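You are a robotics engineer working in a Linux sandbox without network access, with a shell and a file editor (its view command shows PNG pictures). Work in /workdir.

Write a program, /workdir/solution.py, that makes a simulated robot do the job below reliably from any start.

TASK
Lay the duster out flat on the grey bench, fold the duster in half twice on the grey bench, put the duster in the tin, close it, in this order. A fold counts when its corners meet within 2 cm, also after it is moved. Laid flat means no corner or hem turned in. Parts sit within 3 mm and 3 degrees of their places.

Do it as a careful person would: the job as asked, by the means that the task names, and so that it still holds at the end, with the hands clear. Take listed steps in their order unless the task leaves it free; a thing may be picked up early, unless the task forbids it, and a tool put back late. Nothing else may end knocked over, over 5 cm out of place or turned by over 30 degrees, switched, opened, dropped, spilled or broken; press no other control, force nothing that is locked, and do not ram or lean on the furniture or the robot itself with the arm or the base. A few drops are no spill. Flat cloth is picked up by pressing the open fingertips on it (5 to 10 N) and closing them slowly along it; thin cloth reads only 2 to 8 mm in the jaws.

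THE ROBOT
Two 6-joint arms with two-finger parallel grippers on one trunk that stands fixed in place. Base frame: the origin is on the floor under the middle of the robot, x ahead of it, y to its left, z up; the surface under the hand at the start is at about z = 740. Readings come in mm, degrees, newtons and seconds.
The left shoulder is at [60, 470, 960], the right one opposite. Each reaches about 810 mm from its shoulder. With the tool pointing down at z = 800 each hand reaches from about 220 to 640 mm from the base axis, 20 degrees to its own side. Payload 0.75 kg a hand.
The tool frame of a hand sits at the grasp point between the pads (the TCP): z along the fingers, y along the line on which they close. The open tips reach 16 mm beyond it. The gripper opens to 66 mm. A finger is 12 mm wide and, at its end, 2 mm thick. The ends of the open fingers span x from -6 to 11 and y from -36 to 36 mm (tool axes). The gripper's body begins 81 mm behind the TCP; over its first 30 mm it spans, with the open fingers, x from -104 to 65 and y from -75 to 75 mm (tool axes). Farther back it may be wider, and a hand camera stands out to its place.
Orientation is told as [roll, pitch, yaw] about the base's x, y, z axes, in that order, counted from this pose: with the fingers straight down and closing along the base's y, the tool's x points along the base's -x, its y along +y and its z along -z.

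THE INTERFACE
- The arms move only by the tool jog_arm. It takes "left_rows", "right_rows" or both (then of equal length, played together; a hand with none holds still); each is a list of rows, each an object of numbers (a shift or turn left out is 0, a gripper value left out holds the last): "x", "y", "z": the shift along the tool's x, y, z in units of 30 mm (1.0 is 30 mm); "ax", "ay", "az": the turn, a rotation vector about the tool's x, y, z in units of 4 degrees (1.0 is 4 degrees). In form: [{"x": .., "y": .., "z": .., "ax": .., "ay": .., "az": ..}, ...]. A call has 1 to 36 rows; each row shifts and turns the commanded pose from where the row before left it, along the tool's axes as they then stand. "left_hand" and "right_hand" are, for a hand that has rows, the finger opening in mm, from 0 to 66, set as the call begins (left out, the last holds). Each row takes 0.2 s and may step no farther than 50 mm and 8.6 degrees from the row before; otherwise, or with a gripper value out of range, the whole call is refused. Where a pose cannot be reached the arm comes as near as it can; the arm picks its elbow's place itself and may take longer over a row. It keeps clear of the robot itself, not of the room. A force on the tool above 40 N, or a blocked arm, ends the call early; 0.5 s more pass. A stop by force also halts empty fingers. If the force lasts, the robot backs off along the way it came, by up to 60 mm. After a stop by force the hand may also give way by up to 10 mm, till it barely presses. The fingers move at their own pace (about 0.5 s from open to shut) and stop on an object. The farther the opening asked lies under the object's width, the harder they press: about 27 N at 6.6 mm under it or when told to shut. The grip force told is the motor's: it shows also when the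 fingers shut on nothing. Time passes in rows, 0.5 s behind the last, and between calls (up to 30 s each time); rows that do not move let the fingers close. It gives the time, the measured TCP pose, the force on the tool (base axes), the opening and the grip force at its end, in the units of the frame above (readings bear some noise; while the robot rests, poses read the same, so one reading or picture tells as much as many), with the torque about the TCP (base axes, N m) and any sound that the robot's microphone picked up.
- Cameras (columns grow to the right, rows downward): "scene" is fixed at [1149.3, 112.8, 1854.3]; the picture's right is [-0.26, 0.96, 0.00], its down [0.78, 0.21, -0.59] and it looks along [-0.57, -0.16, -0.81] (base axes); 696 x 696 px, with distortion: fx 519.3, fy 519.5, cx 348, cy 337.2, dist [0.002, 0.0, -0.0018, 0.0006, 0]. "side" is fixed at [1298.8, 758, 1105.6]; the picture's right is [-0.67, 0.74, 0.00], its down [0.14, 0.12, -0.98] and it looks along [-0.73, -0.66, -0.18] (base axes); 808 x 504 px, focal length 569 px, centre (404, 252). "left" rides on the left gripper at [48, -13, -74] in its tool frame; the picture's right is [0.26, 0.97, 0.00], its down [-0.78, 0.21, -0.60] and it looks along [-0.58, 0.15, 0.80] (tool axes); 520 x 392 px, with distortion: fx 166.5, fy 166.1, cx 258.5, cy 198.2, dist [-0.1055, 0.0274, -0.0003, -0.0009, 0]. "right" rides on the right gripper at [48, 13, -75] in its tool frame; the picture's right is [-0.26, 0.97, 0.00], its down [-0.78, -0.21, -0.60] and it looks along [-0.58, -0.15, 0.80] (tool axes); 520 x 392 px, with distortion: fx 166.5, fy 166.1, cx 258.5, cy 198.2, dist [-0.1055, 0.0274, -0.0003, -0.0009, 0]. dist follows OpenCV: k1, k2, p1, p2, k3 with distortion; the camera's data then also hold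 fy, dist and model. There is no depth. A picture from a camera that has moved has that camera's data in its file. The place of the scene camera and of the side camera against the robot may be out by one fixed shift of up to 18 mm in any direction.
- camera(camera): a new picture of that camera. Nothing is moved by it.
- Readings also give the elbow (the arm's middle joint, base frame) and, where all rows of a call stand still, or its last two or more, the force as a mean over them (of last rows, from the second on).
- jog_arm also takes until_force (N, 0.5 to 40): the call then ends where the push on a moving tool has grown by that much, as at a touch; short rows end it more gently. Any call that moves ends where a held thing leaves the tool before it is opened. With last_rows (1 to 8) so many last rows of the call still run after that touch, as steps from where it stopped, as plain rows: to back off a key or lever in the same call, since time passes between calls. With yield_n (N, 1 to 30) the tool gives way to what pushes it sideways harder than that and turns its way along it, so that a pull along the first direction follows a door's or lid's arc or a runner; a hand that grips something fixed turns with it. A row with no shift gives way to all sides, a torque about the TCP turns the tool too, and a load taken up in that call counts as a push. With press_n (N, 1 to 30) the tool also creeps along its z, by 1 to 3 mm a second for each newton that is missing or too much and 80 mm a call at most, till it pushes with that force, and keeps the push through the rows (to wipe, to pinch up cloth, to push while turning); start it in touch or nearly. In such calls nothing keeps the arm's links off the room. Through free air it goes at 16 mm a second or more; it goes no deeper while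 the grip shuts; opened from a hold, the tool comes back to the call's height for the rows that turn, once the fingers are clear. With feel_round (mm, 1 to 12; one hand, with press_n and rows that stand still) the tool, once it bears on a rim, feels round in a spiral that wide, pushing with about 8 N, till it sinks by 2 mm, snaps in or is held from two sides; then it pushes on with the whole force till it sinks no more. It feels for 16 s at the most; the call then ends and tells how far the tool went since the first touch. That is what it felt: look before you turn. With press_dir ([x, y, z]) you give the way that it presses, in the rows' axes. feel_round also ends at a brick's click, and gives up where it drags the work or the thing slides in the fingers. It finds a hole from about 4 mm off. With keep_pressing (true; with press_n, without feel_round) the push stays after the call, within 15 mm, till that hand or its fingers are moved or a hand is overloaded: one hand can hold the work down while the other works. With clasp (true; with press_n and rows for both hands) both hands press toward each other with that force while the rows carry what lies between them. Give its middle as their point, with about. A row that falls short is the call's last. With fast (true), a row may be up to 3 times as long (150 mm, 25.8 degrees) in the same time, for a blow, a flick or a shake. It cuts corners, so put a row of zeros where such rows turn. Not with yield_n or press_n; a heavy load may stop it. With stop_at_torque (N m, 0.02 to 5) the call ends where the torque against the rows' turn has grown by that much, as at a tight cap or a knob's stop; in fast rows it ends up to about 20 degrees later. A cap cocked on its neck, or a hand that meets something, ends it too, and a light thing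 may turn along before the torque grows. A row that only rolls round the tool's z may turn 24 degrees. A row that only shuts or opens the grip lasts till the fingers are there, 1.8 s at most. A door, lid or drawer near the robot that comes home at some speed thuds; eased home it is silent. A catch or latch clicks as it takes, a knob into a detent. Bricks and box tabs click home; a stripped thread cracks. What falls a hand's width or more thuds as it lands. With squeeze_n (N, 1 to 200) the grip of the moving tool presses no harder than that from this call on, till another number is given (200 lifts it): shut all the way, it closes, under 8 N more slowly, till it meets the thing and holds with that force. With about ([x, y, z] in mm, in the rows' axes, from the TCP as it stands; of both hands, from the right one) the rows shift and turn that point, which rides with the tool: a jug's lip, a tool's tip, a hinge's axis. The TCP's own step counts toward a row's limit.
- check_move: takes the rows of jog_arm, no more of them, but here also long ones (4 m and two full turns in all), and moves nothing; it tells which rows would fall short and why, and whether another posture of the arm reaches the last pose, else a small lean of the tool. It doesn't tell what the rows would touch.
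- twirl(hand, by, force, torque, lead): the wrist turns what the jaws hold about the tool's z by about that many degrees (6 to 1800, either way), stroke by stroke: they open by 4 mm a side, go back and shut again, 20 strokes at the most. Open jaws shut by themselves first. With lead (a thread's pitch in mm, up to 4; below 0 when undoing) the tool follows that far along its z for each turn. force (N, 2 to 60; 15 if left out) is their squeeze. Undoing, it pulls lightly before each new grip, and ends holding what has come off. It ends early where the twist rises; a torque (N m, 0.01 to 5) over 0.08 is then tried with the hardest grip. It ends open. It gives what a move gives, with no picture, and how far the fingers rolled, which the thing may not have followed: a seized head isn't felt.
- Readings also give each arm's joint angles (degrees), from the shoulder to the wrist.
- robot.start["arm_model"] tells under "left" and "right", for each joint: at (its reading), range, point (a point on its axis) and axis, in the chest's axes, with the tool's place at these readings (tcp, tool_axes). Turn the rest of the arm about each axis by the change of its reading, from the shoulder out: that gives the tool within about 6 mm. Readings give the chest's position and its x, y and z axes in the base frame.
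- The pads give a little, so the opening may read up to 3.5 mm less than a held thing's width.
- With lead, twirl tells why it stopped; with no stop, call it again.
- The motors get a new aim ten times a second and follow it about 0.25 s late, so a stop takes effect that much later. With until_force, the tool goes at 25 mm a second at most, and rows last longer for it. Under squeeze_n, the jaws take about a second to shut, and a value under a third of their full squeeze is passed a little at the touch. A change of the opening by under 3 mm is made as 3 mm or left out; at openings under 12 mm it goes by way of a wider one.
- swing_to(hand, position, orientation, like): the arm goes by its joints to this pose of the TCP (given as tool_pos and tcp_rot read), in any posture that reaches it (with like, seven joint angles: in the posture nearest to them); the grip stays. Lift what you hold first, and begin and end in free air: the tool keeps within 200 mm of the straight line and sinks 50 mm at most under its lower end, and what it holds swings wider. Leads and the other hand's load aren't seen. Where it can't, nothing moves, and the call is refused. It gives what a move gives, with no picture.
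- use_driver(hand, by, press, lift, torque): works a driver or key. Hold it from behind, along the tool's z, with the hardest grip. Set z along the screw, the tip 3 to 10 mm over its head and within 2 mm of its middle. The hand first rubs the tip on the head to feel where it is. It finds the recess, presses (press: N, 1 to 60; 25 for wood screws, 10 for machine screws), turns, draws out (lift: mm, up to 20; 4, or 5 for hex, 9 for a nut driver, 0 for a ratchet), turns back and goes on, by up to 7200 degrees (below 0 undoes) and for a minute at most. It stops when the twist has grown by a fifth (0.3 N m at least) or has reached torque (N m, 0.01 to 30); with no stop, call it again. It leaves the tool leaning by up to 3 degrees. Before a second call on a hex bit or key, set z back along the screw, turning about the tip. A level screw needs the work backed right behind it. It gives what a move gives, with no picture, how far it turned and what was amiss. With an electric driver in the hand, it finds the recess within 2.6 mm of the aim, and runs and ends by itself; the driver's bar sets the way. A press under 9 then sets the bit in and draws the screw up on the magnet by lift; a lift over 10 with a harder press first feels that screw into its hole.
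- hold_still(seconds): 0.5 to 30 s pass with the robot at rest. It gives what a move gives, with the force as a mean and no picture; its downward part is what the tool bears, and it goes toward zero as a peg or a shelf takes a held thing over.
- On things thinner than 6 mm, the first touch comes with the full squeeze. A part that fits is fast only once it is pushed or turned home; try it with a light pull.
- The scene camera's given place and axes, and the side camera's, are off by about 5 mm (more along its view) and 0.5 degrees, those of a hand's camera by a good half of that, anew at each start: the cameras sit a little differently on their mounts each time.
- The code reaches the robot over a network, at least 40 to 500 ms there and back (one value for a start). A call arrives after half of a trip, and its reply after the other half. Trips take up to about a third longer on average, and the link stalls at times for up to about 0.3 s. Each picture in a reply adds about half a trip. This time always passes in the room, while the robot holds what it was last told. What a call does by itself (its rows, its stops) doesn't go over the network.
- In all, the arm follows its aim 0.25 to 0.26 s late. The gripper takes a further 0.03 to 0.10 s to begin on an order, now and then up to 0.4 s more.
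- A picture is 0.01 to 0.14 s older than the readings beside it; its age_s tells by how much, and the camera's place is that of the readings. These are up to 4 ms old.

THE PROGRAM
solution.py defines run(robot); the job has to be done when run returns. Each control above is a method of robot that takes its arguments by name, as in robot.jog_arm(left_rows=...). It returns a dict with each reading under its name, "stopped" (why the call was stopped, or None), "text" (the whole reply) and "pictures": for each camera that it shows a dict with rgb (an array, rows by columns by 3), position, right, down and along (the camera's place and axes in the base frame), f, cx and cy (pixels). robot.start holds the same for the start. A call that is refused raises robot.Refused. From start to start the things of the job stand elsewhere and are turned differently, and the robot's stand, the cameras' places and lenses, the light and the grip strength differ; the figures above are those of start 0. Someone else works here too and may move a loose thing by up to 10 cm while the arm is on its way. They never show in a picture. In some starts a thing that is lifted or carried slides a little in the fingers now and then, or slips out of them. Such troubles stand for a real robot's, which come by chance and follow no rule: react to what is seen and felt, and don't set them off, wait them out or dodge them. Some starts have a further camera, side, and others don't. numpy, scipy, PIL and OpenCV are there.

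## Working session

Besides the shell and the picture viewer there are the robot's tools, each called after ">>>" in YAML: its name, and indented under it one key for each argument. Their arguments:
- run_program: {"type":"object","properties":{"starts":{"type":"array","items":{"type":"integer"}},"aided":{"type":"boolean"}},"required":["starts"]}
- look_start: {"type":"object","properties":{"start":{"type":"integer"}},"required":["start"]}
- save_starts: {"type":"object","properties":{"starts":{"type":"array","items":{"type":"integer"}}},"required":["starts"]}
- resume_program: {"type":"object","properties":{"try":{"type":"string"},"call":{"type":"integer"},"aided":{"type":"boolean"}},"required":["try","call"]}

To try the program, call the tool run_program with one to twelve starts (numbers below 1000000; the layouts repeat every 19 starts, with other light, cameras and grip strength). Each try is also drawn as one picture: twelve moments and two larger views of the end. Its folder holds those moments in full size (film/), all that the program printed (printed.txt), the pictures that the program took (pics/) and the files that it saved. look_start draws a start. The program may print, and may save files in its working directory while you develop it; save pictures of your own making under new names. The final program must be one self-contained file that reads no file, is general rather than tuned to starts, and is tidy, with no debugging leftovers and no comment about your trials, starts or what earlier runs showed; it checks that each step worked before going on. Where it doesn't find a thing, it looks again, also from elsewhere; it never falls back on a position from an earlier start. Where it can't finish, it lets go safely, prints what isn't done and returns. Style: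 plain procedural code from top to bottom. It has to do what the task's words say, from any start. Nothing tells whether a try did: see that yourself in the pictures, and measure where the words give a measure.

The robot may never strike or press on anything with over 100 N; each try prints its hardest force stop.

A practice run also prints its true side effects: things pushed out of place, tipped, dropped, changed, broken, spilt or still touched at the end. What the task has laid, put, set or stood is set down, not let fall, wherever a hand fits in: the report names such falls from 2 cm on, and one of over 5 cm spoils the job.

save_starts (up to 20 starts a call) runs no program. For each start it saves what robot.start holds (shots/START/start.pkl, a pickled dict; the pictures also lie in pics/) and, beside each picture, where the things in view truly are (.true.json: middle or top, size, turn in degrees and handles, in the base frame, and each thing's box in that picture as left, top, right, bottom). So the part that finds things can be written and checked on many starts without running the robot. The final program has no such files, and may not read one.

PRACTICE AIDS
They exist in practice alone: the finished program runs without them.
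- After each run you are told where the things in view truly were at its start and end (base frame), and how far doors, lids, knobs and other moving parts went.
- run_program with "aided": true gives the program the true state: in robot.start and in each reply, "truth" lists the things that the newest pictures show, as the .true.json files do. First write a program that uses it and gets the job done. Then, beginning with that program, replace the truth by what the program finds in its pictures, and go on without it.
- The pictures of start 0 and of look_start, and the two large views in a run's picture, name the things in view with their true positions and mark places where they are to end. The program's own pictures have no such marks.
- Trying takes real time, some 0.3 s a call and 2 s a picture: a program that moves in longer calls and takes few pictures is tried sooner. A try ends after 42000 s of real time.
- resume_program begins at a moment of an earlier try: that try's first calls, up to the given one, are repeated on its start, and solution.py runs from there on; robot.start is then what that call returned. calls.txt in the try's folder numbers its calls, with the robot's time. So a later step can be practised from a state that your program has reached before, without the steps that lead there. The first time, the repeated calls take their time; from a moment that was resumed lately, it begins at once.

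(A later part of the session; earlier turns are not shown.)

```bash
cd /workdir; wc -l src/*.py; cat src/f_flatten.py
```

```text
  269 src/a_geometry.py
  209 src/b_things.py
  192 src/c_motion.py
  169 src/d_cloth.py
  191 src/e_grips.py
  277 src/f_flatten.py
  321 src/g_fold.py
  147 src/h_lid.py
   41 src/i_main.py
 1816 total


# ---------------------------------------------------------------- laying the duster flat

PLEAT = 46.0                            # how far from the held hem the pleat is raised
FLAT_WITHIN = 10.0                      # a corner or hem that is turned in takes more than this off the square
SWOOP = ((0.0, 235.0), (0.0, 188.0), (0.55, 152.0), (0.82, 92.0), (0.93, 64.0), (1.0, 36.0), (0.94, 3.0))  # share of the way, height


def free_middle(y):
    """The y nearest to this one at which the open duster has room between the tin and the lid."""
    right = square_corners(S.things["tin"], TIN_HALF)[:, 1].max()
    left = square_corners(S.things["lid"], LID_HALF)[:, 1].min()
    spare = max(0.0, (left - right - DUSTER) / 2 - 50)
    return float(np.clip(y, (left + right) / 2 - spare, (left + right) / 2 + spare))


def hold_choices(hand, corner, way, body):
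    """Ways to pinch a corner whose hem runs to the other hand (way 1: anticlockwise), such that the hand can then
    turn the cloth's body toward the heading body. A flap stays outside the jaws, by which the pleat is later drawn out."""
    angle, choices = float(np.clip(corner.angle, 40.0, 100.0)), []
    side_hem = heading(corner.inward) + way * angle / 2
    swing = wrap(body - side_hem)
    for skew in (0.0, angle / 4, angle / 2):
        closing = side_hem - way * skew
        on_hem = corner.place + toward(side_hem - way * angle) * (13.0 - skew / 6) / toward(angle)[1]
        place = on_hem + toward(closing) * PLEAT
        choices += [SimpleNamespace(cost=cost + skew / 50 + abs(swing) / 150, corner=corner, yaw=yaw + swing,
                                    pose=(above(place, 0.0), grip_axes(yaw, lean)))
                    for cost, yaw, lean in pinch_choices(hand, place, closing) if -165 < SIDE[hand] * (yaw + swing) < 100]
    return sorted(choices, key=lambda choice: choice.cost)


def pair_worth(first, second, between_them):
    """What it is worth to lift the duster by two corners with so much outline between them:
    most where they are likely to share a hem, and more the farther apart they lie."""
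    apart, real = norm(second.place - first.place), expit([first.merit, second.merit])
    share_hem = expit(0.8 * np.log(real).sum() - 0.06 * max(0.0, between_them - DUSTER - 5)
                      - 0.16 * max(0.0, apart - DUSTER) + 0.014 * apart - 1.7)
    return 6.0 * share_hem + real.sum() + min(apart, 280.0) / 80


def choose_pair(outline, corners):
    """The best two corners that both hands can pinch: (heading of the cloth's body, a hold for each hand), or None."""
    pairs, known = [], {}
    for first, second in itertools.permutations(corners, 2):
        between_them = (second.index - first.index) % len(outline)
        if norm(second.place - first.place) > 90 and between_them < 0.55 * len(outline):
            for hands, body in ((HANDS, 0.0), (HANDS[::-1], 180.0)):
                slant = abs(wrap(heading(across(second.place - first.place)) - body))
                if slant < 115:
                    pairs.append((slant / 120 - pair_worth(first, second, between_them), body, hands, (first, second)))
    best = np.inf, None
    for cost, body, hands, ends in sorted(pairs, key=lambda pair: pair[0]):
        if cost + 0.3 > best[0]:
            break
        keys = [(hand, corner.index, body) for hand, corner in zip(hands, ends)]
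        for key, corner, way in zip(keys, ends, (1, -1)):
            if key not in known:
                known[key] = hold_choices(key[0], corner, way, body)
        for a, b in itertools.product(known[keys[0]], known[keys[1]]):
            total = cost + (a.cost + b.cost) / 2
            if total < best[0] and min(hand_gap(shifted(a.pose, rise * UP), b.pose) for rise in (-25, 0, 25)) > 16:
                best = total, (body, dict(zip(hands, (a, b))))
    return best[1]


def pinch_corners(grips):
    """Looks at the corners from just above and pinches them. Tells whether both hands hold cloth."""
    move({hand: shifted(grip.pose, 110 * UP) for hand, grip in grips.items()}, 40.0, {hand: OPEN for hand in grips})
    poses = {}
    for hand, grip in grips.items():
        place = see_corner(look(hand), grip.corner)
        if place is None:
            note("corner gone", hand)
            return False
        poses[hand] = shifted(grip.pose, np.r_[place - grip.corner.place, 0.0])
    return hand_gap(*poses.values()) > 6 and pinch(poses, within=6.0)


def hanging_length():
    """How far the cloth hangs down from the hands, as the scene camera shows it."""
    view, left, right = look("scene"), pose_of("left")[0], pose_of("right")[0]
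    drop, share = np.meshgrid(np.arange(0.0, 240.0, 2.0), np.linspace(-0.2, 1.2, 150), indexing="ij")
    sheet = right + share[..., None] * (left - right) - drop[..., None] * UP
    shows = is_purple(sample(view.image, project(view, sheet))).sum(1) > 4
    return drop[shows, 0].max() if shows.any() else DUSTER


def lay_paths(way, y, apart, yaws, length):
    """For each hand the poses with which cloth that hangs so long is trailed down along x, as far as the arms allow; or None."""
    edge, scale = max(bench_limits()[0][0], 220.0), np.clip((length - 24.0) / (SWOOP[1][1] - 36.0), 0.35, 1.0)
    heights = [min(height, 36.0 + scale * (height - 36.0)) for _, height in SWOOP]
    for short in (0.0, 15.0, 30.0, 50.0, 75.0, 105.0):
        first, last = (230.0 + short / 3, 465.0 - short / 2) if way > 0 else (edge + 305.0 - short, edge + 85.0 - short / 3)
        paths = hanging_paths(list(zip((first + share * (last - first) for share, _ in SWOOP), heights)), y, apart, yaws)
        if paths is not None:
            return paths
    return None


def unpinch(way):
    """Lets go of the pleats, sets the front fingertips on the flap and draws it on till the pleats are out."""
    still(HANDS, 2, {hand: 30.0 for hand in HANDS})
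    glance(*HANDS)
    poses = {}
    for hand in HANDS:
        place, axes = aim_of(hand)
        ahead = unit(axes[:, 1] * [1, 1, 0]) * np.sign(way * axes[0, 1])
        dip = 7.0 + math.degrees(math.asin(axes[2, 1])) * np.sign(way * axes[0, 1])
        poses[hand] = turned((above(pose_of(hand)[0] - 22.0 * ahead - [0.0, 18.0 * SIDE[hand], 0.0], 6.0), axes), np.cross(UP, ahead) * dip)
    move({hand: [within_reach(hand, shifted(pose, rise * UP)) for rise in (10.0, 10.0, 0.0)] for hand, pose in poses.items()},
         6.0, {hand: OPEN for hand in HANDS}, touching=True)
    still(HANDS, 4, **pressing(HANDS, 4.0))
    glance(*HANDS)
    move({hand: within_reach(hand, shifted(aim_of(hand), [way * 52.0, SIDE[hand] * 5.0, 0.0])) for hand in HANDS}, 9.0,
         touching=True, **pressing(HANDS, 4.0))
    move({hand: raised(hand, 60.0) for hand in HANDS}, 15.0)


def spread(body, grips):
    """With a corner in each hand: lifts the duster, draws its hem taut and lays it down, trailing behind the hands.
    They set off so quickly that the lower hem lands pointing back. Tells whether it could."""
    way, y, yaws = -toward(body)[0], free_middle(0.0), {hand: grips[hand].yaw for hand in HANDS}
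    apart = norm((pose_of("left")[0] - pose_of("right")[0])[:2])
    hang = hanging_paths([(370.0 - 70.0 * way, 245.0)], y, apart, yaws)
    if hang is None:
        note("no hang", yaws, apart)
        return False
    move({hand: [raised(hand, 90.0)] + hang[hand] for hand in HANDS}, 24.0)
    apart, length = stretch(330.0), hanging_length()
    note("length", length)
    paths = lay_paths(way, y, apart, yaws, length)
    if paths is None:
        note("no path", yaws, apart)
        return False
    trail_down(paths, 4)
    unpinch(way)
    return True


def touch_choices(hand, places):
    """The tool axes with which the shut fingertips reach all these places on the bench: (cost, a pose for each place)."""
    out, choices = heading(np.mean(places, 0) - S.arm[hand].points[1][:2]), []
    for lean, swing in itertools.product((0.0, 12.0, -12.0, 24.0, -24.0, 34.0), (0.0, 40.0, -40.0)):
        poses = [(above(place, 0.0), grip_axes(out + swing * SIDE[hand], lean)) for place in places]
        if all(has_room(hand, shifted(pose, rise * UP)) for pose in poses for rise in (0.0, 60.0)):
            choices.append((abs(lean) + abs(swing) / 8, poses))
    return choices


def pull_apart(tips, goals, inset, slant):
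    """Strokes a fingertip down on each of two opposite corners, slanting from within, and slides the corners to their goals.
    Tells whether the hands have room for it."""
    choices, shifts, ways_up = [], {}, {}
    for hand, i in zip(HANDS, np.argsort(-tips[:, 1])):
        inward = unit(tips[1 - i] - tips[i])
        shifts[hand], ways_up[hand] = np.r_[goals[i] - tips[i], 0.0], np.r_[slant * inward, 1.0]
        choices.append(touch_choices(hand, tips[i] + inset * inward + [np.zeros(2), 35 * slant * inward, goals[i] - tips[i]]))
    pairs = [(a + b, left[0], right[0]) for (a, left), (b, right) in itertools.product(*choices) if min(map(hand_gap, left, right)) > 16]
    if not pairs:
        return False
    poses = dict(zip(HANDS, min(pairs, key=lambda pair: pair[0])[1:]))
    move({hand: shifted(pose, 35 * ways_up[hand] + 25 * UP) for hand, pose in poses.items()}, 40.0, {hand: 0.0 for hand in HANDS})
    touch_down(poses, 4.0, ways_up=ways_up)
    glance(*HANDS)
    move({hand: shifted(aim_of(hand), shifts[hand]) for hand in HANDS}, 6.0, touching=True, **pressing(HANDS, 4.0))
    move({hand: raised(hand, 60.0) for hand in HANDS}, 15.0)
    return True


def pull_diagonal(outline, turn_number):
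    """Draws two opposite corners of the duster out to those of a square. Tells whether the hands could reach any."""
    tips = np.array([sharpened(outline, tip) for tip in tips_of(outline)])
    square = square_through(tips)
    square += np.clip([np.clip(square[0], 375.0, 440.0) - square[0], free_middle(0.0) - square[1], -wrap(square[2], 90.0)],
                      [-45.0, -15.0, -10.0], [45.0, 15.0, 10.0])
    goals = square_corners(square, DUSTER / 2)
    first = int(np.prod(tips[0] - tips[2]) > 0) ^ turn_number % 2
    note("smooth", norm(tips[0] - tips[2]), norm(tips[1] - tips[3]))
    return any(pull_apart(tips[k::2], goals[k::2], 11.0, 1.0) for k in (first, 1 - first))


def is_flat(outline, within):
    """Whether the outline is the duster's full square, lying where both hands can fold it."""
    (box, stray), tips = box_round(outline), tips_of(outline)
    shortest = np.linalg.norm(tips - np.roll(tips, 1, 0), axis=1).min()
    return (is_sized(box, DUSTER, DUSTER, within) and stray < within and shortest > DUSTER - 8 - within
            and first_fold_holds(box) is not None)


def lies_open(outline, corners):
    """Whether the duster is spread so far that drawing its corners apart may flatten it."""
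    likely = np.array([corner.place for corner in corners if corner.merit > -2.5]).reshape(-1, 2)
    all_show = all((np.linalg.norm(likely - tip, axis=1) < 15).any() for tip in tips_of(outline))
    return area_of(outline) > (0.54 if all_show else 0.79) * DUSTER**2


def smooth():
    """Looks at the duster and, where it lies open, draws its diagonals out in turn for as long as it gains by that.
    Gives its outline and corners as last seen."""
    outline, corners = see_duster()
    areas, gaining = [area_of(outline)], lies_open(outline, corners)
    while gaining and not is_flat(outline, min(6.5 + 1.5 * len(areas), FLAT_WITHIN)) and pull_diagonal(outline, len(areas)):
        outline, corners = see_duster()
        areas.append(area_of(outline))
        gaining = len(areas) < 3 or len(areas) < 8 and max(areas[-2:]) > 1.02 * max(areas[:-2])
    return outline, corners


def inner_places(outline):
    """Points well inside the outline, those farthest from its edge first."""
    points = outline[::12]
    points = np.vstack([points + share * (outline.mean(0) - points) for share in (0.3, 0.6, 1.0)])
    depths = np.array([cv2.pointPolygonTest(outline.astype(np.float32), tuple(map(float, p)), True) for p in points])
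    return points[np.argsort(-depths)[:max(1, (depths > 15).sum())]]


def single_hold(outline, corners):
    """A hand and its pose for pinching the duster: at a corner if it can be, else anywhere, also in the tin."""
    spots = [(corner.place + 28 * corner.inward, [heading(corner.inward) + skew for skew in (0, 30, -30)]) for corner in corners]
    spots += [(place, [0.0, 90.0, 45.0, 135.0]) for place in inner_places(outline)]
    for place, closings in spots:
        hands = HANDS if place[1] > 0 else HANDS[::-1]
        if outside_square(S.things["tin"], TIN_INSIDE - 48, place) == 0:
            for yaw in S.things["tin"][2] + 90.0 * np.arange(4):
                pose = above(place, TIN_FLOOR), grip_axes(yaw)
                if has_room("right", pose, ()) and has_room("right", shifted(pose, 110 * UP), ()):
                    return "right", pose
        for hand in hands:
            choices = [choice for closing in closings for choice in pinch_choices(hand, place, closing)]
            if choices:
                return hand, (above(place, 0.0), grip_axes(*min(choices)[1:]))
    raise Trouble("the duster lies out of reach")


def drag_out(outline, corners):
    """Lifts the duster with one hand till it hangs and trails it down along the middle of the bench."""
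    hand, pose = single_hold(outline, corners)
    note("drag", hand, pose[0])
    move({hand: shifted(pose, 100 * UP)}, 40.0, {hand: OPEN})
    if pinch({hand: pose}):
        y, yaw = free_middle(0.0), -50.0 * SIDE[hand]
        path = [within_reach(hand, (above((x, y + SIDE[hand] * side), height), grip_axes(yaw, 20.0)))
                for x, side, height in ((250, -20, 280), (280, -10, 240), (470, 50, 40), (510, 60, 12))]
        move({hand: [raised(hand, 130.0), raised(hand, 260.0)] + path}, 20.0)
    set_down([hand])


def lay_flat():
    """Works on the duster till it lies as a full square within both hands' reach. Gives its rectangle."""
    doubtful, tail, failures = [], np.zeros(2), 0
    while S.reply["time"] < PATIENCE:
        try:
            outline, corners = smooth()
            if is_flat(outline, FLAT_WITHIN):
                return box_round(outline)[0]
            for corner in corners:
                trailing = 0 < (outline @ tail).max() - corner.place @ tail + 5 < 25 * norm(tail)
                corner.merit += 2.0 * (trailing and area_of(outline) < 0.62 * DUSTER**2)
                corner.merit += S.chance.normal(0.0, 0.3) - sum(norm(corner.place - place) < 50 for place in doubtful)
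            corners = sorted(corners, key=lambda corner: -corner.merit)[:7]
            pair = choose_pair(outline, corners) if failures < 3 else None
            if pair is None:
                doubtful, tail, failures = [], np.zeros(2), 0
                drag_out(outline, corners)
                continue
            confess(pair)
            doubtful, failures = doubtful + [hold.corner.place for hold in pair[1].values()] * 2, failures + 1
            if pinch_corners(pair[1]) and spread(*pair):
                tail, failures = toward(pair[0]), 0
                doubtful = [aim_of(hand)[0][:2] - 40 * tail for hand in HANDS]
                continue
        except OutOfReach as reason:
            note(reason)
        set_down(HANDS)
    raise Trouble("the duster will not lie flat")
```

```bash
cd /workdir; cat src/a_geometry.py src/c_motion.py
```

```text
"""Lays the duster flat, folds it twice, puts it in the tin and closes the tin.

Lengths are in mm and angles in degrees, in the robot's base frame. A pose is a pair
(place of the fingertips' middle, tool axes as columns).
"""
import itertools
import math
from types import SimpleNamespace

import cv2
import numpy as np
from scipy.ndimage import gaussian_filter1d
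from scipy.spatial.transform import Rotation
from scipy.special import expit

HANDS = ("left", "right")
SIDE = {"left": 1.0, "right": -1.0}
JOINTS = [0, 1, 3, 4, 5, 6]
UP = np.array([0.0, 0.0, 1.0])
DOWN_POSE = np.diag([-1.0, 1.0, -1.0])
TIP = np.array([3.0, 0.0, 16.0])            # the middle between the fingertips, in tool axes
OPEN = 66.0
PATIENCE = 4000.0                           # seconds after which no new attempt is begun

BENCH_Z = 740.0
BENCH_HALF = (342.0, 592.0)
LID_HALF, LID_TOP, LID_PLATE = 87.0, 6.0, 1.0
TIN_HALF, TIN_INSIDE, TIN_HEIGHT, TIN_FLOOR = 85.0, 82.0, 43.5, 4.0
DUSTER = 245.0

FINGER_EDGES = (((6.5, 33.0, 16.0), (0.5, 33.0, 16.0), (0, -1, 0)),        # tool axes: from, to, outward
                ((-1.7, 33.0, 13.0), (-5.9, 33.0, -9.0), (-1, -0.5, 0)),
                ((8.9, 37.0, 13.0), (13.1, 44.0, -6.0), (1, 0, 0.3)))

S = SimpleNamespace()           # all that the program knows about the robot and the room


class Trouble(Exception):
    """The job cannot be carried on."""


class OutOfReach(Trouble):
    """A move was not begun because the arm does not reach one of its poses."""


# ---------------------------------------------------------------- geometry

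def unit(v):
    v = np.asarray(v, float)
    return v / (np.linalg.norm(v, axis=-1, keepdims=True) + 1e-12)


def norm(v):
    return float(np.linalg.norm(v))


def wrap(angle, period=360.0):
    return (angle + period / 2) % period - period / 2


def heading(v):
    return math.degrees(math.atan2(v[1], v[0]))


def toward(angle):
    return np.array([math.cos(math.radians(angle)), math.sin(math.radians(angle))])


def across(v):
    """The vector turned a quarter turn to the left, seen from above."""
    return np.array([-v[1], v[0]])


def above(xy, height):
    return np.array([xy[0], xy[1], BENCH_Z + height])


def turn(vector):
    return cv2.Rodrigues(np.radians(np.asarray(vector, float)))[0]


def turn_between(a, b):
    """The rotation vector that takes axes a to axes b."""
    return Rotation.from_matrix(b @ a.T).as_rotvec(degrees=True)


def grip_axes(yaw, lean=0.0, roll=0.0):
    """Tool axes with the camera looking toward yaw and the tips leaning that way by lean."""
    return turn([0, 0, yaw]) @ turn([0, -lean, 0]) @ turn([roll, 0, 0]) @ DOWN_POSE


def shifted(pose, by):
    return pose[0] + np.asarray(by, float), pose[1]


def turned(pose, by):
    return pose[0], turn(by) @ pose[1]


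def tilted(pose, way, angle):
    """The pose with the hand's body swung about the fingertips toward the heading way."""
    return turned(pose, np.r_[across(toward(way)), 0.0] * angle)


def between(a, b, share):
    return a[0] + share * (b[0] - a[0]), turn(share * turn_between(a[1], b[1])) @ a[1]


def carried(pose, start, end):
    """The hand's pose when the thing that it holds has gone from one (x, y, yaw) to another."""
    spin = turn([0.0, 0.0, end[2] - start[2]])
    return spin @ (pose[0] - np.r_[start[:2], 0.0]) + np.r_[end[:2], 0.0], spin @ pose[1]


# ---------------------------------------------------------------- the arms' kinematics

def load_arm(hand, start):
    model, chest = start["arm_model"][hand], np.array(start["chest position"], float)
    u, _, vt = np.linalg.svd(np.array(model["tool_axes"], float).T)
    arm = SimpleNamespace(
        at=np.array(model["at"], float)[JOINTS], limits=np.array(model["range"], float)[JOINTS],
        points=np.array(model["point"], float)[JOINTS] + chest,
        axes=unit(np.array(model["axis"], float)[JOINTS]),
        tcp=np.array(model["tcp"], float) + chest, tool=u @ vt,
        offset=np.zeros(6), mount_error=np.zeros(6))
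    picture = start["pictures"][hand]
    arm.mount = (arm.tool.T @ (picture["position"] - arm.tcp), arm.tool.T @ camera_axes(picture).T)
    return arm


def forward(arm, q):
    """TCP, tool axes and their change with each joint (mm and degrees a degree)."""
    rot, shift, axes, points = np.eye(3), np.zeros(3), [], []
    for axis, point, angle in zip(arm.axes, arm.points, q - arm.at):
        axes.append(rot @ axis)
        points.append(rot @ point + shift)
        step = turn(axis * angle)
        shift, rot = shift + rot @ (point - step @ point), rot @ step
    tcp = rot @ arm.tcp + shift
    rates = np.vstack([np.radians(np.cross(axes, tcp - np.array(points))).T, np.array(axes).T])
    return tcp, rot @ arm.tool, rates


def inverse(arm, tcp, axes):
    """Joint angles, elbow up, for a TCP pose; None where the arm does not reach it."""
    shoulder, elbow, wrist = arm.points[1], arm.points[2], arm.points[4]
    upper, fore = norm(elbow - shoulder), norm(wrist - elbow)

    def outline(reach):
        span = norm(reach)
        rise = math.asin(reach[2] / span) + math.acos((upper**2 + span**2 - fore**2) / (2 * upper * span))
        bend = math.acos((upper**2 + fore**2 - span**2) / (2 * upper * fore))
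        return np.array([heading(reach) * arm.axes[0][2], -math.degrees(rise), -math.degrees(bend)])

    reach = tcp - axes @ arm.tool.T @ (arm.tcp - wrist) - shoulder
    if not 100 < norm(reach) < upper + fore - 1:
        return None
    q = arm.at.copy()
    q[:3] += outline(reach) - outline(wrist - shoulder)
    q[3:] = 0.0, 90.0, 0.0
    _, now, rates = forward(arm, q)
    along, sideways, pointing = rates[3:, 3], rates[3:, 4], axes[:, 2]
    q[4] = math.degrees(math.acos(np.clip(pointing @ along * np.sign(along @ reach), -1, 1)))
    flat = unit(pointing - along * (pointing @ along))
    q[3] = math.degrees(math.atan2(np.cross(now[:, 2], flat) @ along, now[:, 2] @ flat))
    _, now, rates = forward(arm, q)
    q[5] = turn_between(now, axes) @ rates[3:, 5]
    for _ in range(2):
        place, now, rates = forward(arm, q)
        q += np.linalg.lstsq(rates, np.r_[tcp - place, turn_between(now, axes)], rcond=1e-4)[0]
    return q


def joints_for(hand, pose, margin=3.0):
    """The joint readings at which the fingertips truly are at the pose, or None."""
    arm = S.arm[hand]
    q = inverse(arm, pose[0] - pose[1] @ TIP, pose[1])
    if q is None:
        return None
    q = q - arm.offset
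    inside = (q > arm.limits[:, 0] + margin) & (q < arm.limits[:, 1] - margin)
    return q if inside.all() and q[4] > 12 and abs(q[3]) < 125 else None


def pose_at(hand, q):
    """Where the fingertips truly are at these joint readings."""
    tcp, axes, _ = forward(S.arm[hand], q + S.arm[hand].offset)
    return tcp + axes @ TIP, axes


# ---------------------------------------------------------------- cameras

def camera_axes(picture):
    u, _, vt = np.linalg.svd(np.array([picture["right"], picture["down"], picture["along"]], float))
    return u @ vt


def make_view(name, picture):
    """A picture with its colours scaled so that the bench is white, and its camera."""
    rgb = picture["rgb"].astype(np.float32)
    soft = cv2.GaussianBlur(rgb, (0, 0), 2).reshape(-1, 3)[::5]
    low, high = soft.min(1), soft.max(1)
    grey = (low > 80) & (high < 1.35 * low) & (soft[:, 1] > 0.94 * soft[:, 0])
    white = np.median(soft[grey], 0) if grey.sum() > 200 else np.full(3, 180.0)
    view = SimpleNamespace(
        name=name, image=rgb / white.astype(np.float32), q=None,
        told=(np.array(picture["position"], float), camera_axes(picture).T),
        focal=np.array([picture["f"], picture.get("fy", picture["f"])], float),
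        middle=np.array([picture["cx"], picture["cy"]], float),
        dist=np.array(picture.get("dist", np.zeros(5)), float))
    if name in HANDS:
        place, axes = S.arm[name].mount
        tool = view.told[1] @ axes.T
        view.q = inverse(S.arm[name], view.told[0] - tool @ place, tool)
    place_camera(view)
    return view


def place_camera(view, play=0.0):
    """Sets the view's true place and axes from the calibration."""
    if view.name in HANDS:
        arm = S.arm[view.name]
        tcp, tool, rates = forward(arm, view.q + arm.offset + play)
        view.place = tcp + tool @ (arm.mount[0] + arm.mount_error[:3])
        view.axes = tool @ turn(arm.mount_error[3:]) @ arm.mount[1]
        view.tcp, view.tool = tcp, tool
        view.rates = np.vstack([rates[:3] + np.radians(np.cross(rates[3:].T, view.place - tcp)).T, rates[3:]])
    else:
        view.place = view.told[0] + S.scene_error[:3]
        view.axes = turn(S.scene_error[3:]) @ view.told[1]


def project(view, points):
    local = (np.asarray(points, float) - view.place) @ view.axes
    depth = np.maximum(local[..., 2], 1e-3)
    x, y = np.clip(local[..., 0] / depth, -4, 4), np.clip(local[..., 1] / depth, -4, 4)
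    k1, k2, p1, p2, k3 = view.dist
    r2 = x * x + y * y
    gain = 1 + r2 * (k1 + r2 * (k2 + r2 * k3))
    bent = [x * gain + 2 * p1 * x * y + p2 * (r2 + 2 * x * x), y * gain + 2 * p2 * x * y + p1 * (r2 + 2 * y * y)]
    return np.stack(bent, -1) * view.focal + view.middle


def sample(image, pixels):
    pixels = pixels.astype(np.float32)
    return cv2.remap(image, pixels[..., 0], pixels[..., 1], cv2.INTER_LINEAR)


def plan_view(view, low, high, height, step):
    """The picture as seen from above on a level plane: rows run along x, columns along y."""
    x, y = np.meshgrid(np.arange(low[0], high[0], step), np.arange(low[1], high[1], step), indexing="ij")
    return sample(view.image, project(view, np.stack([x, y, np.full(x.shape, BENCH_Z + height)], -1)))


def is_grey(c, least=0.55):
    return (c.min(-1) > least) & (c.max(-1) < 1.25 * c.min(-1))


def is_blue(c):
    return (c[..., 2] > 1.5 * c[..., 0]) & (c[..., 1] > 1.12 * c[..., 0]) & (c[..., 2] > 0.3)


def is_dark(c):
    return c.max(-1) < 0.36


def is_purple(c):
    return (c[..., 0] > 1.08 * c[..., 1] + 0.01) & (c[..., 2] > 1.3 * c[..., 1] + 0.03)



# ---------------------------------------------------------------- moving the arms

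SAG = np.array([0.0, 0.27, 0.2, 0.6, 0.0, -0.35])       # a joint's reading less its command, without friction
STICK = np.array([0.25, 0.5, 0.42, 0.17, 0.17, 0.25])   # how far a joint trails its command


def take(reply):
    """Stores the readings of a reply."""
    S.reply = reply
    for hand in HANDS:
        arm = S.arm[hand]
        axes = Rotation.from_euler("xyz", reply[hand + "_tcp_rot"], degrees=True).as_matrix() @ DOWN_POSE
        q = inverse(arm, np.array(reply[hand + "_tool_pos"], float), axes)
        arm.q = np.array(reply[hand + "_joint angles"], float)[JOINTS] if q is None else q
        arm.gap, arm.squeeze = reply[hand + "_finger_gap"], reply[hand + "_grip_force"]
        arm.force = np.array(reply.get(hand + "_mean force") or reply[hand + "_wrist_force"], float)
        arm.moment = np.array(reply[hand + "_moment"], float)
    return reply


def pose_of(hand):
    return pose_at(hand, S.arm[hand].q)


def rows_between(a, b, step, spin):
    return max(1, math.ceil(norm(b[0] - a[0]) / step), math.ceil(norm(turn_between(a[1], b[1])) / spin))


def row_from(a, b):
    shift, spin = a[1].T @ (b[0] - a[0]) / 30, a[1].T @ turn_between(a[1], b[1]) / 4
    return dict(zip(("x", "y", "z", "ax", "ay", "az"), map(float, np.r_[shift, spin])))


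def joint_leg(hand, q, goal, count):
    """Joint readings along the straight line to a pose or, where that leaves the reach, by the joints."""
    end, start = joints_for(hand, goal, 0.0), pose_at(hand, q)
    if end is None:
        raise OutOfReach(f"the {hand} hand cannot reach {np.round(goal[0])}")
    leg = [joints_for(hand, between(start, goal, i / count), 0.0) for i in range(1, count)] + [end]
    if any(point is None for point in leg):
        return [q + (end - q) * (i + 1) / count for i in range(count)]
    return leg


def plan_rows(tracks, pace):
    """Rows that take the arms along their joint readings, each joint led by as much as it trails."""
    rows = {hand: [] for hand in tracks}
    for points in zip(*tracks.values()):
        steps = {}
        for hand, q in zip(tracks, points):
            arm = S.arm[hand]
            last = forward(arm, arm.planned - SAG + STICK * arm.lead)
            arm.planned, arm.lead = q, np.clip(arm.lead + (q - arm.planned) / 0.08, -1, 1)
            steps[hand] = last, forward(arm, q - SAG + STICK * arm.lead)
        count = max(rows_between(*step, pace * 48.0, pace * 8.3) for step in steps.values())
        for hand, step in steps.items():
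            rows[hand] += [row_from(between(*step, i / count), between(*step, (i + 1) / count)) for i in range(count)]
    return rows


def aim_of(hand):
    return pose_at(hand, S.arm[hand].planned)


def move(paths, step=30.0, grips=None, touching=False, **options):
    """Moves hands together through their lists of poses, step mm to a row. Gives why it was stopped, or None.
    Unless a hand is touching something, its next move starts from where it has got to."""
    paths = {hand: [aim_of(hand)] + (path if isinstance(path, list) else [path]) for hand, path in paths.items()}
    tracks, pace = {hand: [S.arm[hand].planned] for hand in paths}, 3.0 if options.get("fast") else 1.0
    for k in range(1, max(map(len, paths.values()))):
        legs = {hand: (path[min(k, len(path)) - 1], path[min(k, len(path) - 1)]) for hand, path in paths.items()}
        count = max(rows_between(*leg, step, pace * 6.5) for leg in legs.values())
        for hand, leg in legs.items():
            tracks[hand] += joint_leg(hand, tracks[hand][-1], leg[1], count)
    rows = plan_rows({hand: track[1:] for hand, track in tracks.items()}, pace)
    options.update({hand + "_hand": float(gap) for hand, gap in (grips or {}).items()})
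    stopped = None
    for first in range(0, max(map(len, rows.values())), 36):
        if not stopped:
            part = {hand + "_rows": rows[hand][first:first + 36] for hand in rows}
            stopped = take(S.robot.jog_arm(**part, **options))["stopped"]
    for hand in paths:
        if stopped or not touching:
            S.arm[hand].planned = S.arm[hand].q
    return stopped


def still(hands, count=1, grips=None, **options):
    """Rows that do not move: for the fingers, for pressing and for a steady force reading."""
    options.update({hand + "_hand": float(gap) for hand, gap in (grips or {}).items()})
    return take(S.robot.jog_arm(**{hand + "_rows": [{}] * count for hand in hands}, **options))


def settle(goals, within=1.5, tries=3):
    """Corrects what the soft joints leave over."""
    for _ in range(tries):
        off = {hand: goal for hand, goal in goals.items() if norm(pose_of(hand)[0] - goal[0]) > within}
        if not off:
            break
        move(off)


def look(camera):
    return make_view(camera, S.robot.camera(camera=camera)["pictures"][camera])


def within_reach(hand, pose):
    """The pose or, if the arm does not reach it, the nearest one on the way to the parking place."""
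    for share in np.arange(0.0, 1.0, 0.04):
        if joints_for(hand, between(pose, parked(hand), share), 2.0) is not None:
            return between(pose, parked(hand), share)
    return parked(hand)


def raised(hand, by):
    return within_reach(hand, shifted(aim_of(hand), by * UP))


def begin(robot):
    S.robot, S.scene_error, S.chance = robot, np.zeros(6), np.random.default_rng(0)
    S.arm = {hand: load_arm(hand, robot.start) for hand in HANDS}
    take(robot.start)
    for arm in S.arm.values():
        arm.planned, arm.lead = arm.q, np.zeros(6)


def parked(hand):
    return above((300.0, 330.0 * SIDE[hand]), 260.0), grip_axes(-30.0 * SIDE[hand])


def park(hands=HANDS):
    """Takes the hands up and out of the scene camera's view of the work."""
    away = [hand for hand in hands if norm(aim_of(hand)[0] - parked(hand)[0]) > 25]
    if away:
        move({hand: [raised(hand, max(0.0, BENCH_Z + 100 - aim_of(hand)[0][2])), parked(hand)] for hand in away}, 40.0)


def survey():
    """Pictures in which to seek a thing: from the scene camera, then with the hands parked, then from the hands."""
    yield look("scene")
    park()
    yield look("scene")
    for y, yaw in ((330.0, 0.0), (170.0, 0.0), (400.0, 60.0)):
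        move({hand: (above((350.0, SIDE[hand] * y), 260.0), grip_axes(SIDE[hand] * yaw)) for hand in HANDS}, 40.0)
        yield from map(look, HANDS)
    park()


def notice(name, view, lift=0.0):
    """Seeks the lid or the tin in a picture and takes note of its place. Tells whether it was found."""
    found = find_lid(view, LID_TOP + lift) if name == "lid" else find_tin(view)
    if found is not None:
        S.things[name] = fit_thing(name, found, view, lift)[0]
    return found is not None


def locate(name, lift=0.0):
    if not any(notice(name, view, lift) for view in survey()):
        raise Trouble(f"the {name} is not to be seen")


def see_closely(hand, name, lift=0.0):
    """Refines the thing's place with the hand's camera. Gives how much higher than told its four corners are,
    or None if it is not where it was thought to be."""
    thing, agree, heights = fit_thing(name, S.things[name], look(hand), lift, loose=True)
    note("closely", hand, name, thing - S.things[name], agree, heights, quiet=agree >= 22)
    if agree < 22 or norm((thing - S.things[name])[:2]) > 20 or abs(heights).max() > 14:
        return None
    S.things[name] = thing
    return heights


def calibrate():
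    """Looks at the lid, the tin and the bench from several postures and fits the arms and cameras to them.
    Tells whether the pictures agree with the result."""
    views = [look("scene")] + [make_view(hand, S.robot.start["pictures"][hand]) for hand in HANDS]
    S.things = {"bench": find_bench(views[0])}
    locate("lid")
    locate("tin")
    for dx, dy, height, yaw, lean in ((0, 0, 195, 0, 0), (0, -60, 145, 85, 0), (20, -40, 145, 0, 25), (0, 40, 125, -90, 0),
                                      (-20, 60, 145, -130, 0), (-60, -120, 145, -30, 10)):
        goals = {}
        for hand, name in zip(HANDS, ("lid", "tin")):
            x, y = np.clip(S.things[name][0], 280.0, 470.0) + dx, max(SIDE[hand] * S.things[name][1], 260.0) + dy
            goals[hand] = within_reach(hand, (above((x, SIDE[hand] * y), height), grip_axes(SIDE[hand] * yaw, lean)))
        move({hand: [goal, goal] for hand, goal in goals.items()}, 38.0, {hand: OPEN for hand in HANDS})
        views += [look(hand) for hand in HANDS]
    agree = adjust(views)
    note("calibrated", *[f"{share:.2f}/{count}" for share, count in agree.values()])
    return all(share > 0.6 for share, _ in agree.values())
```

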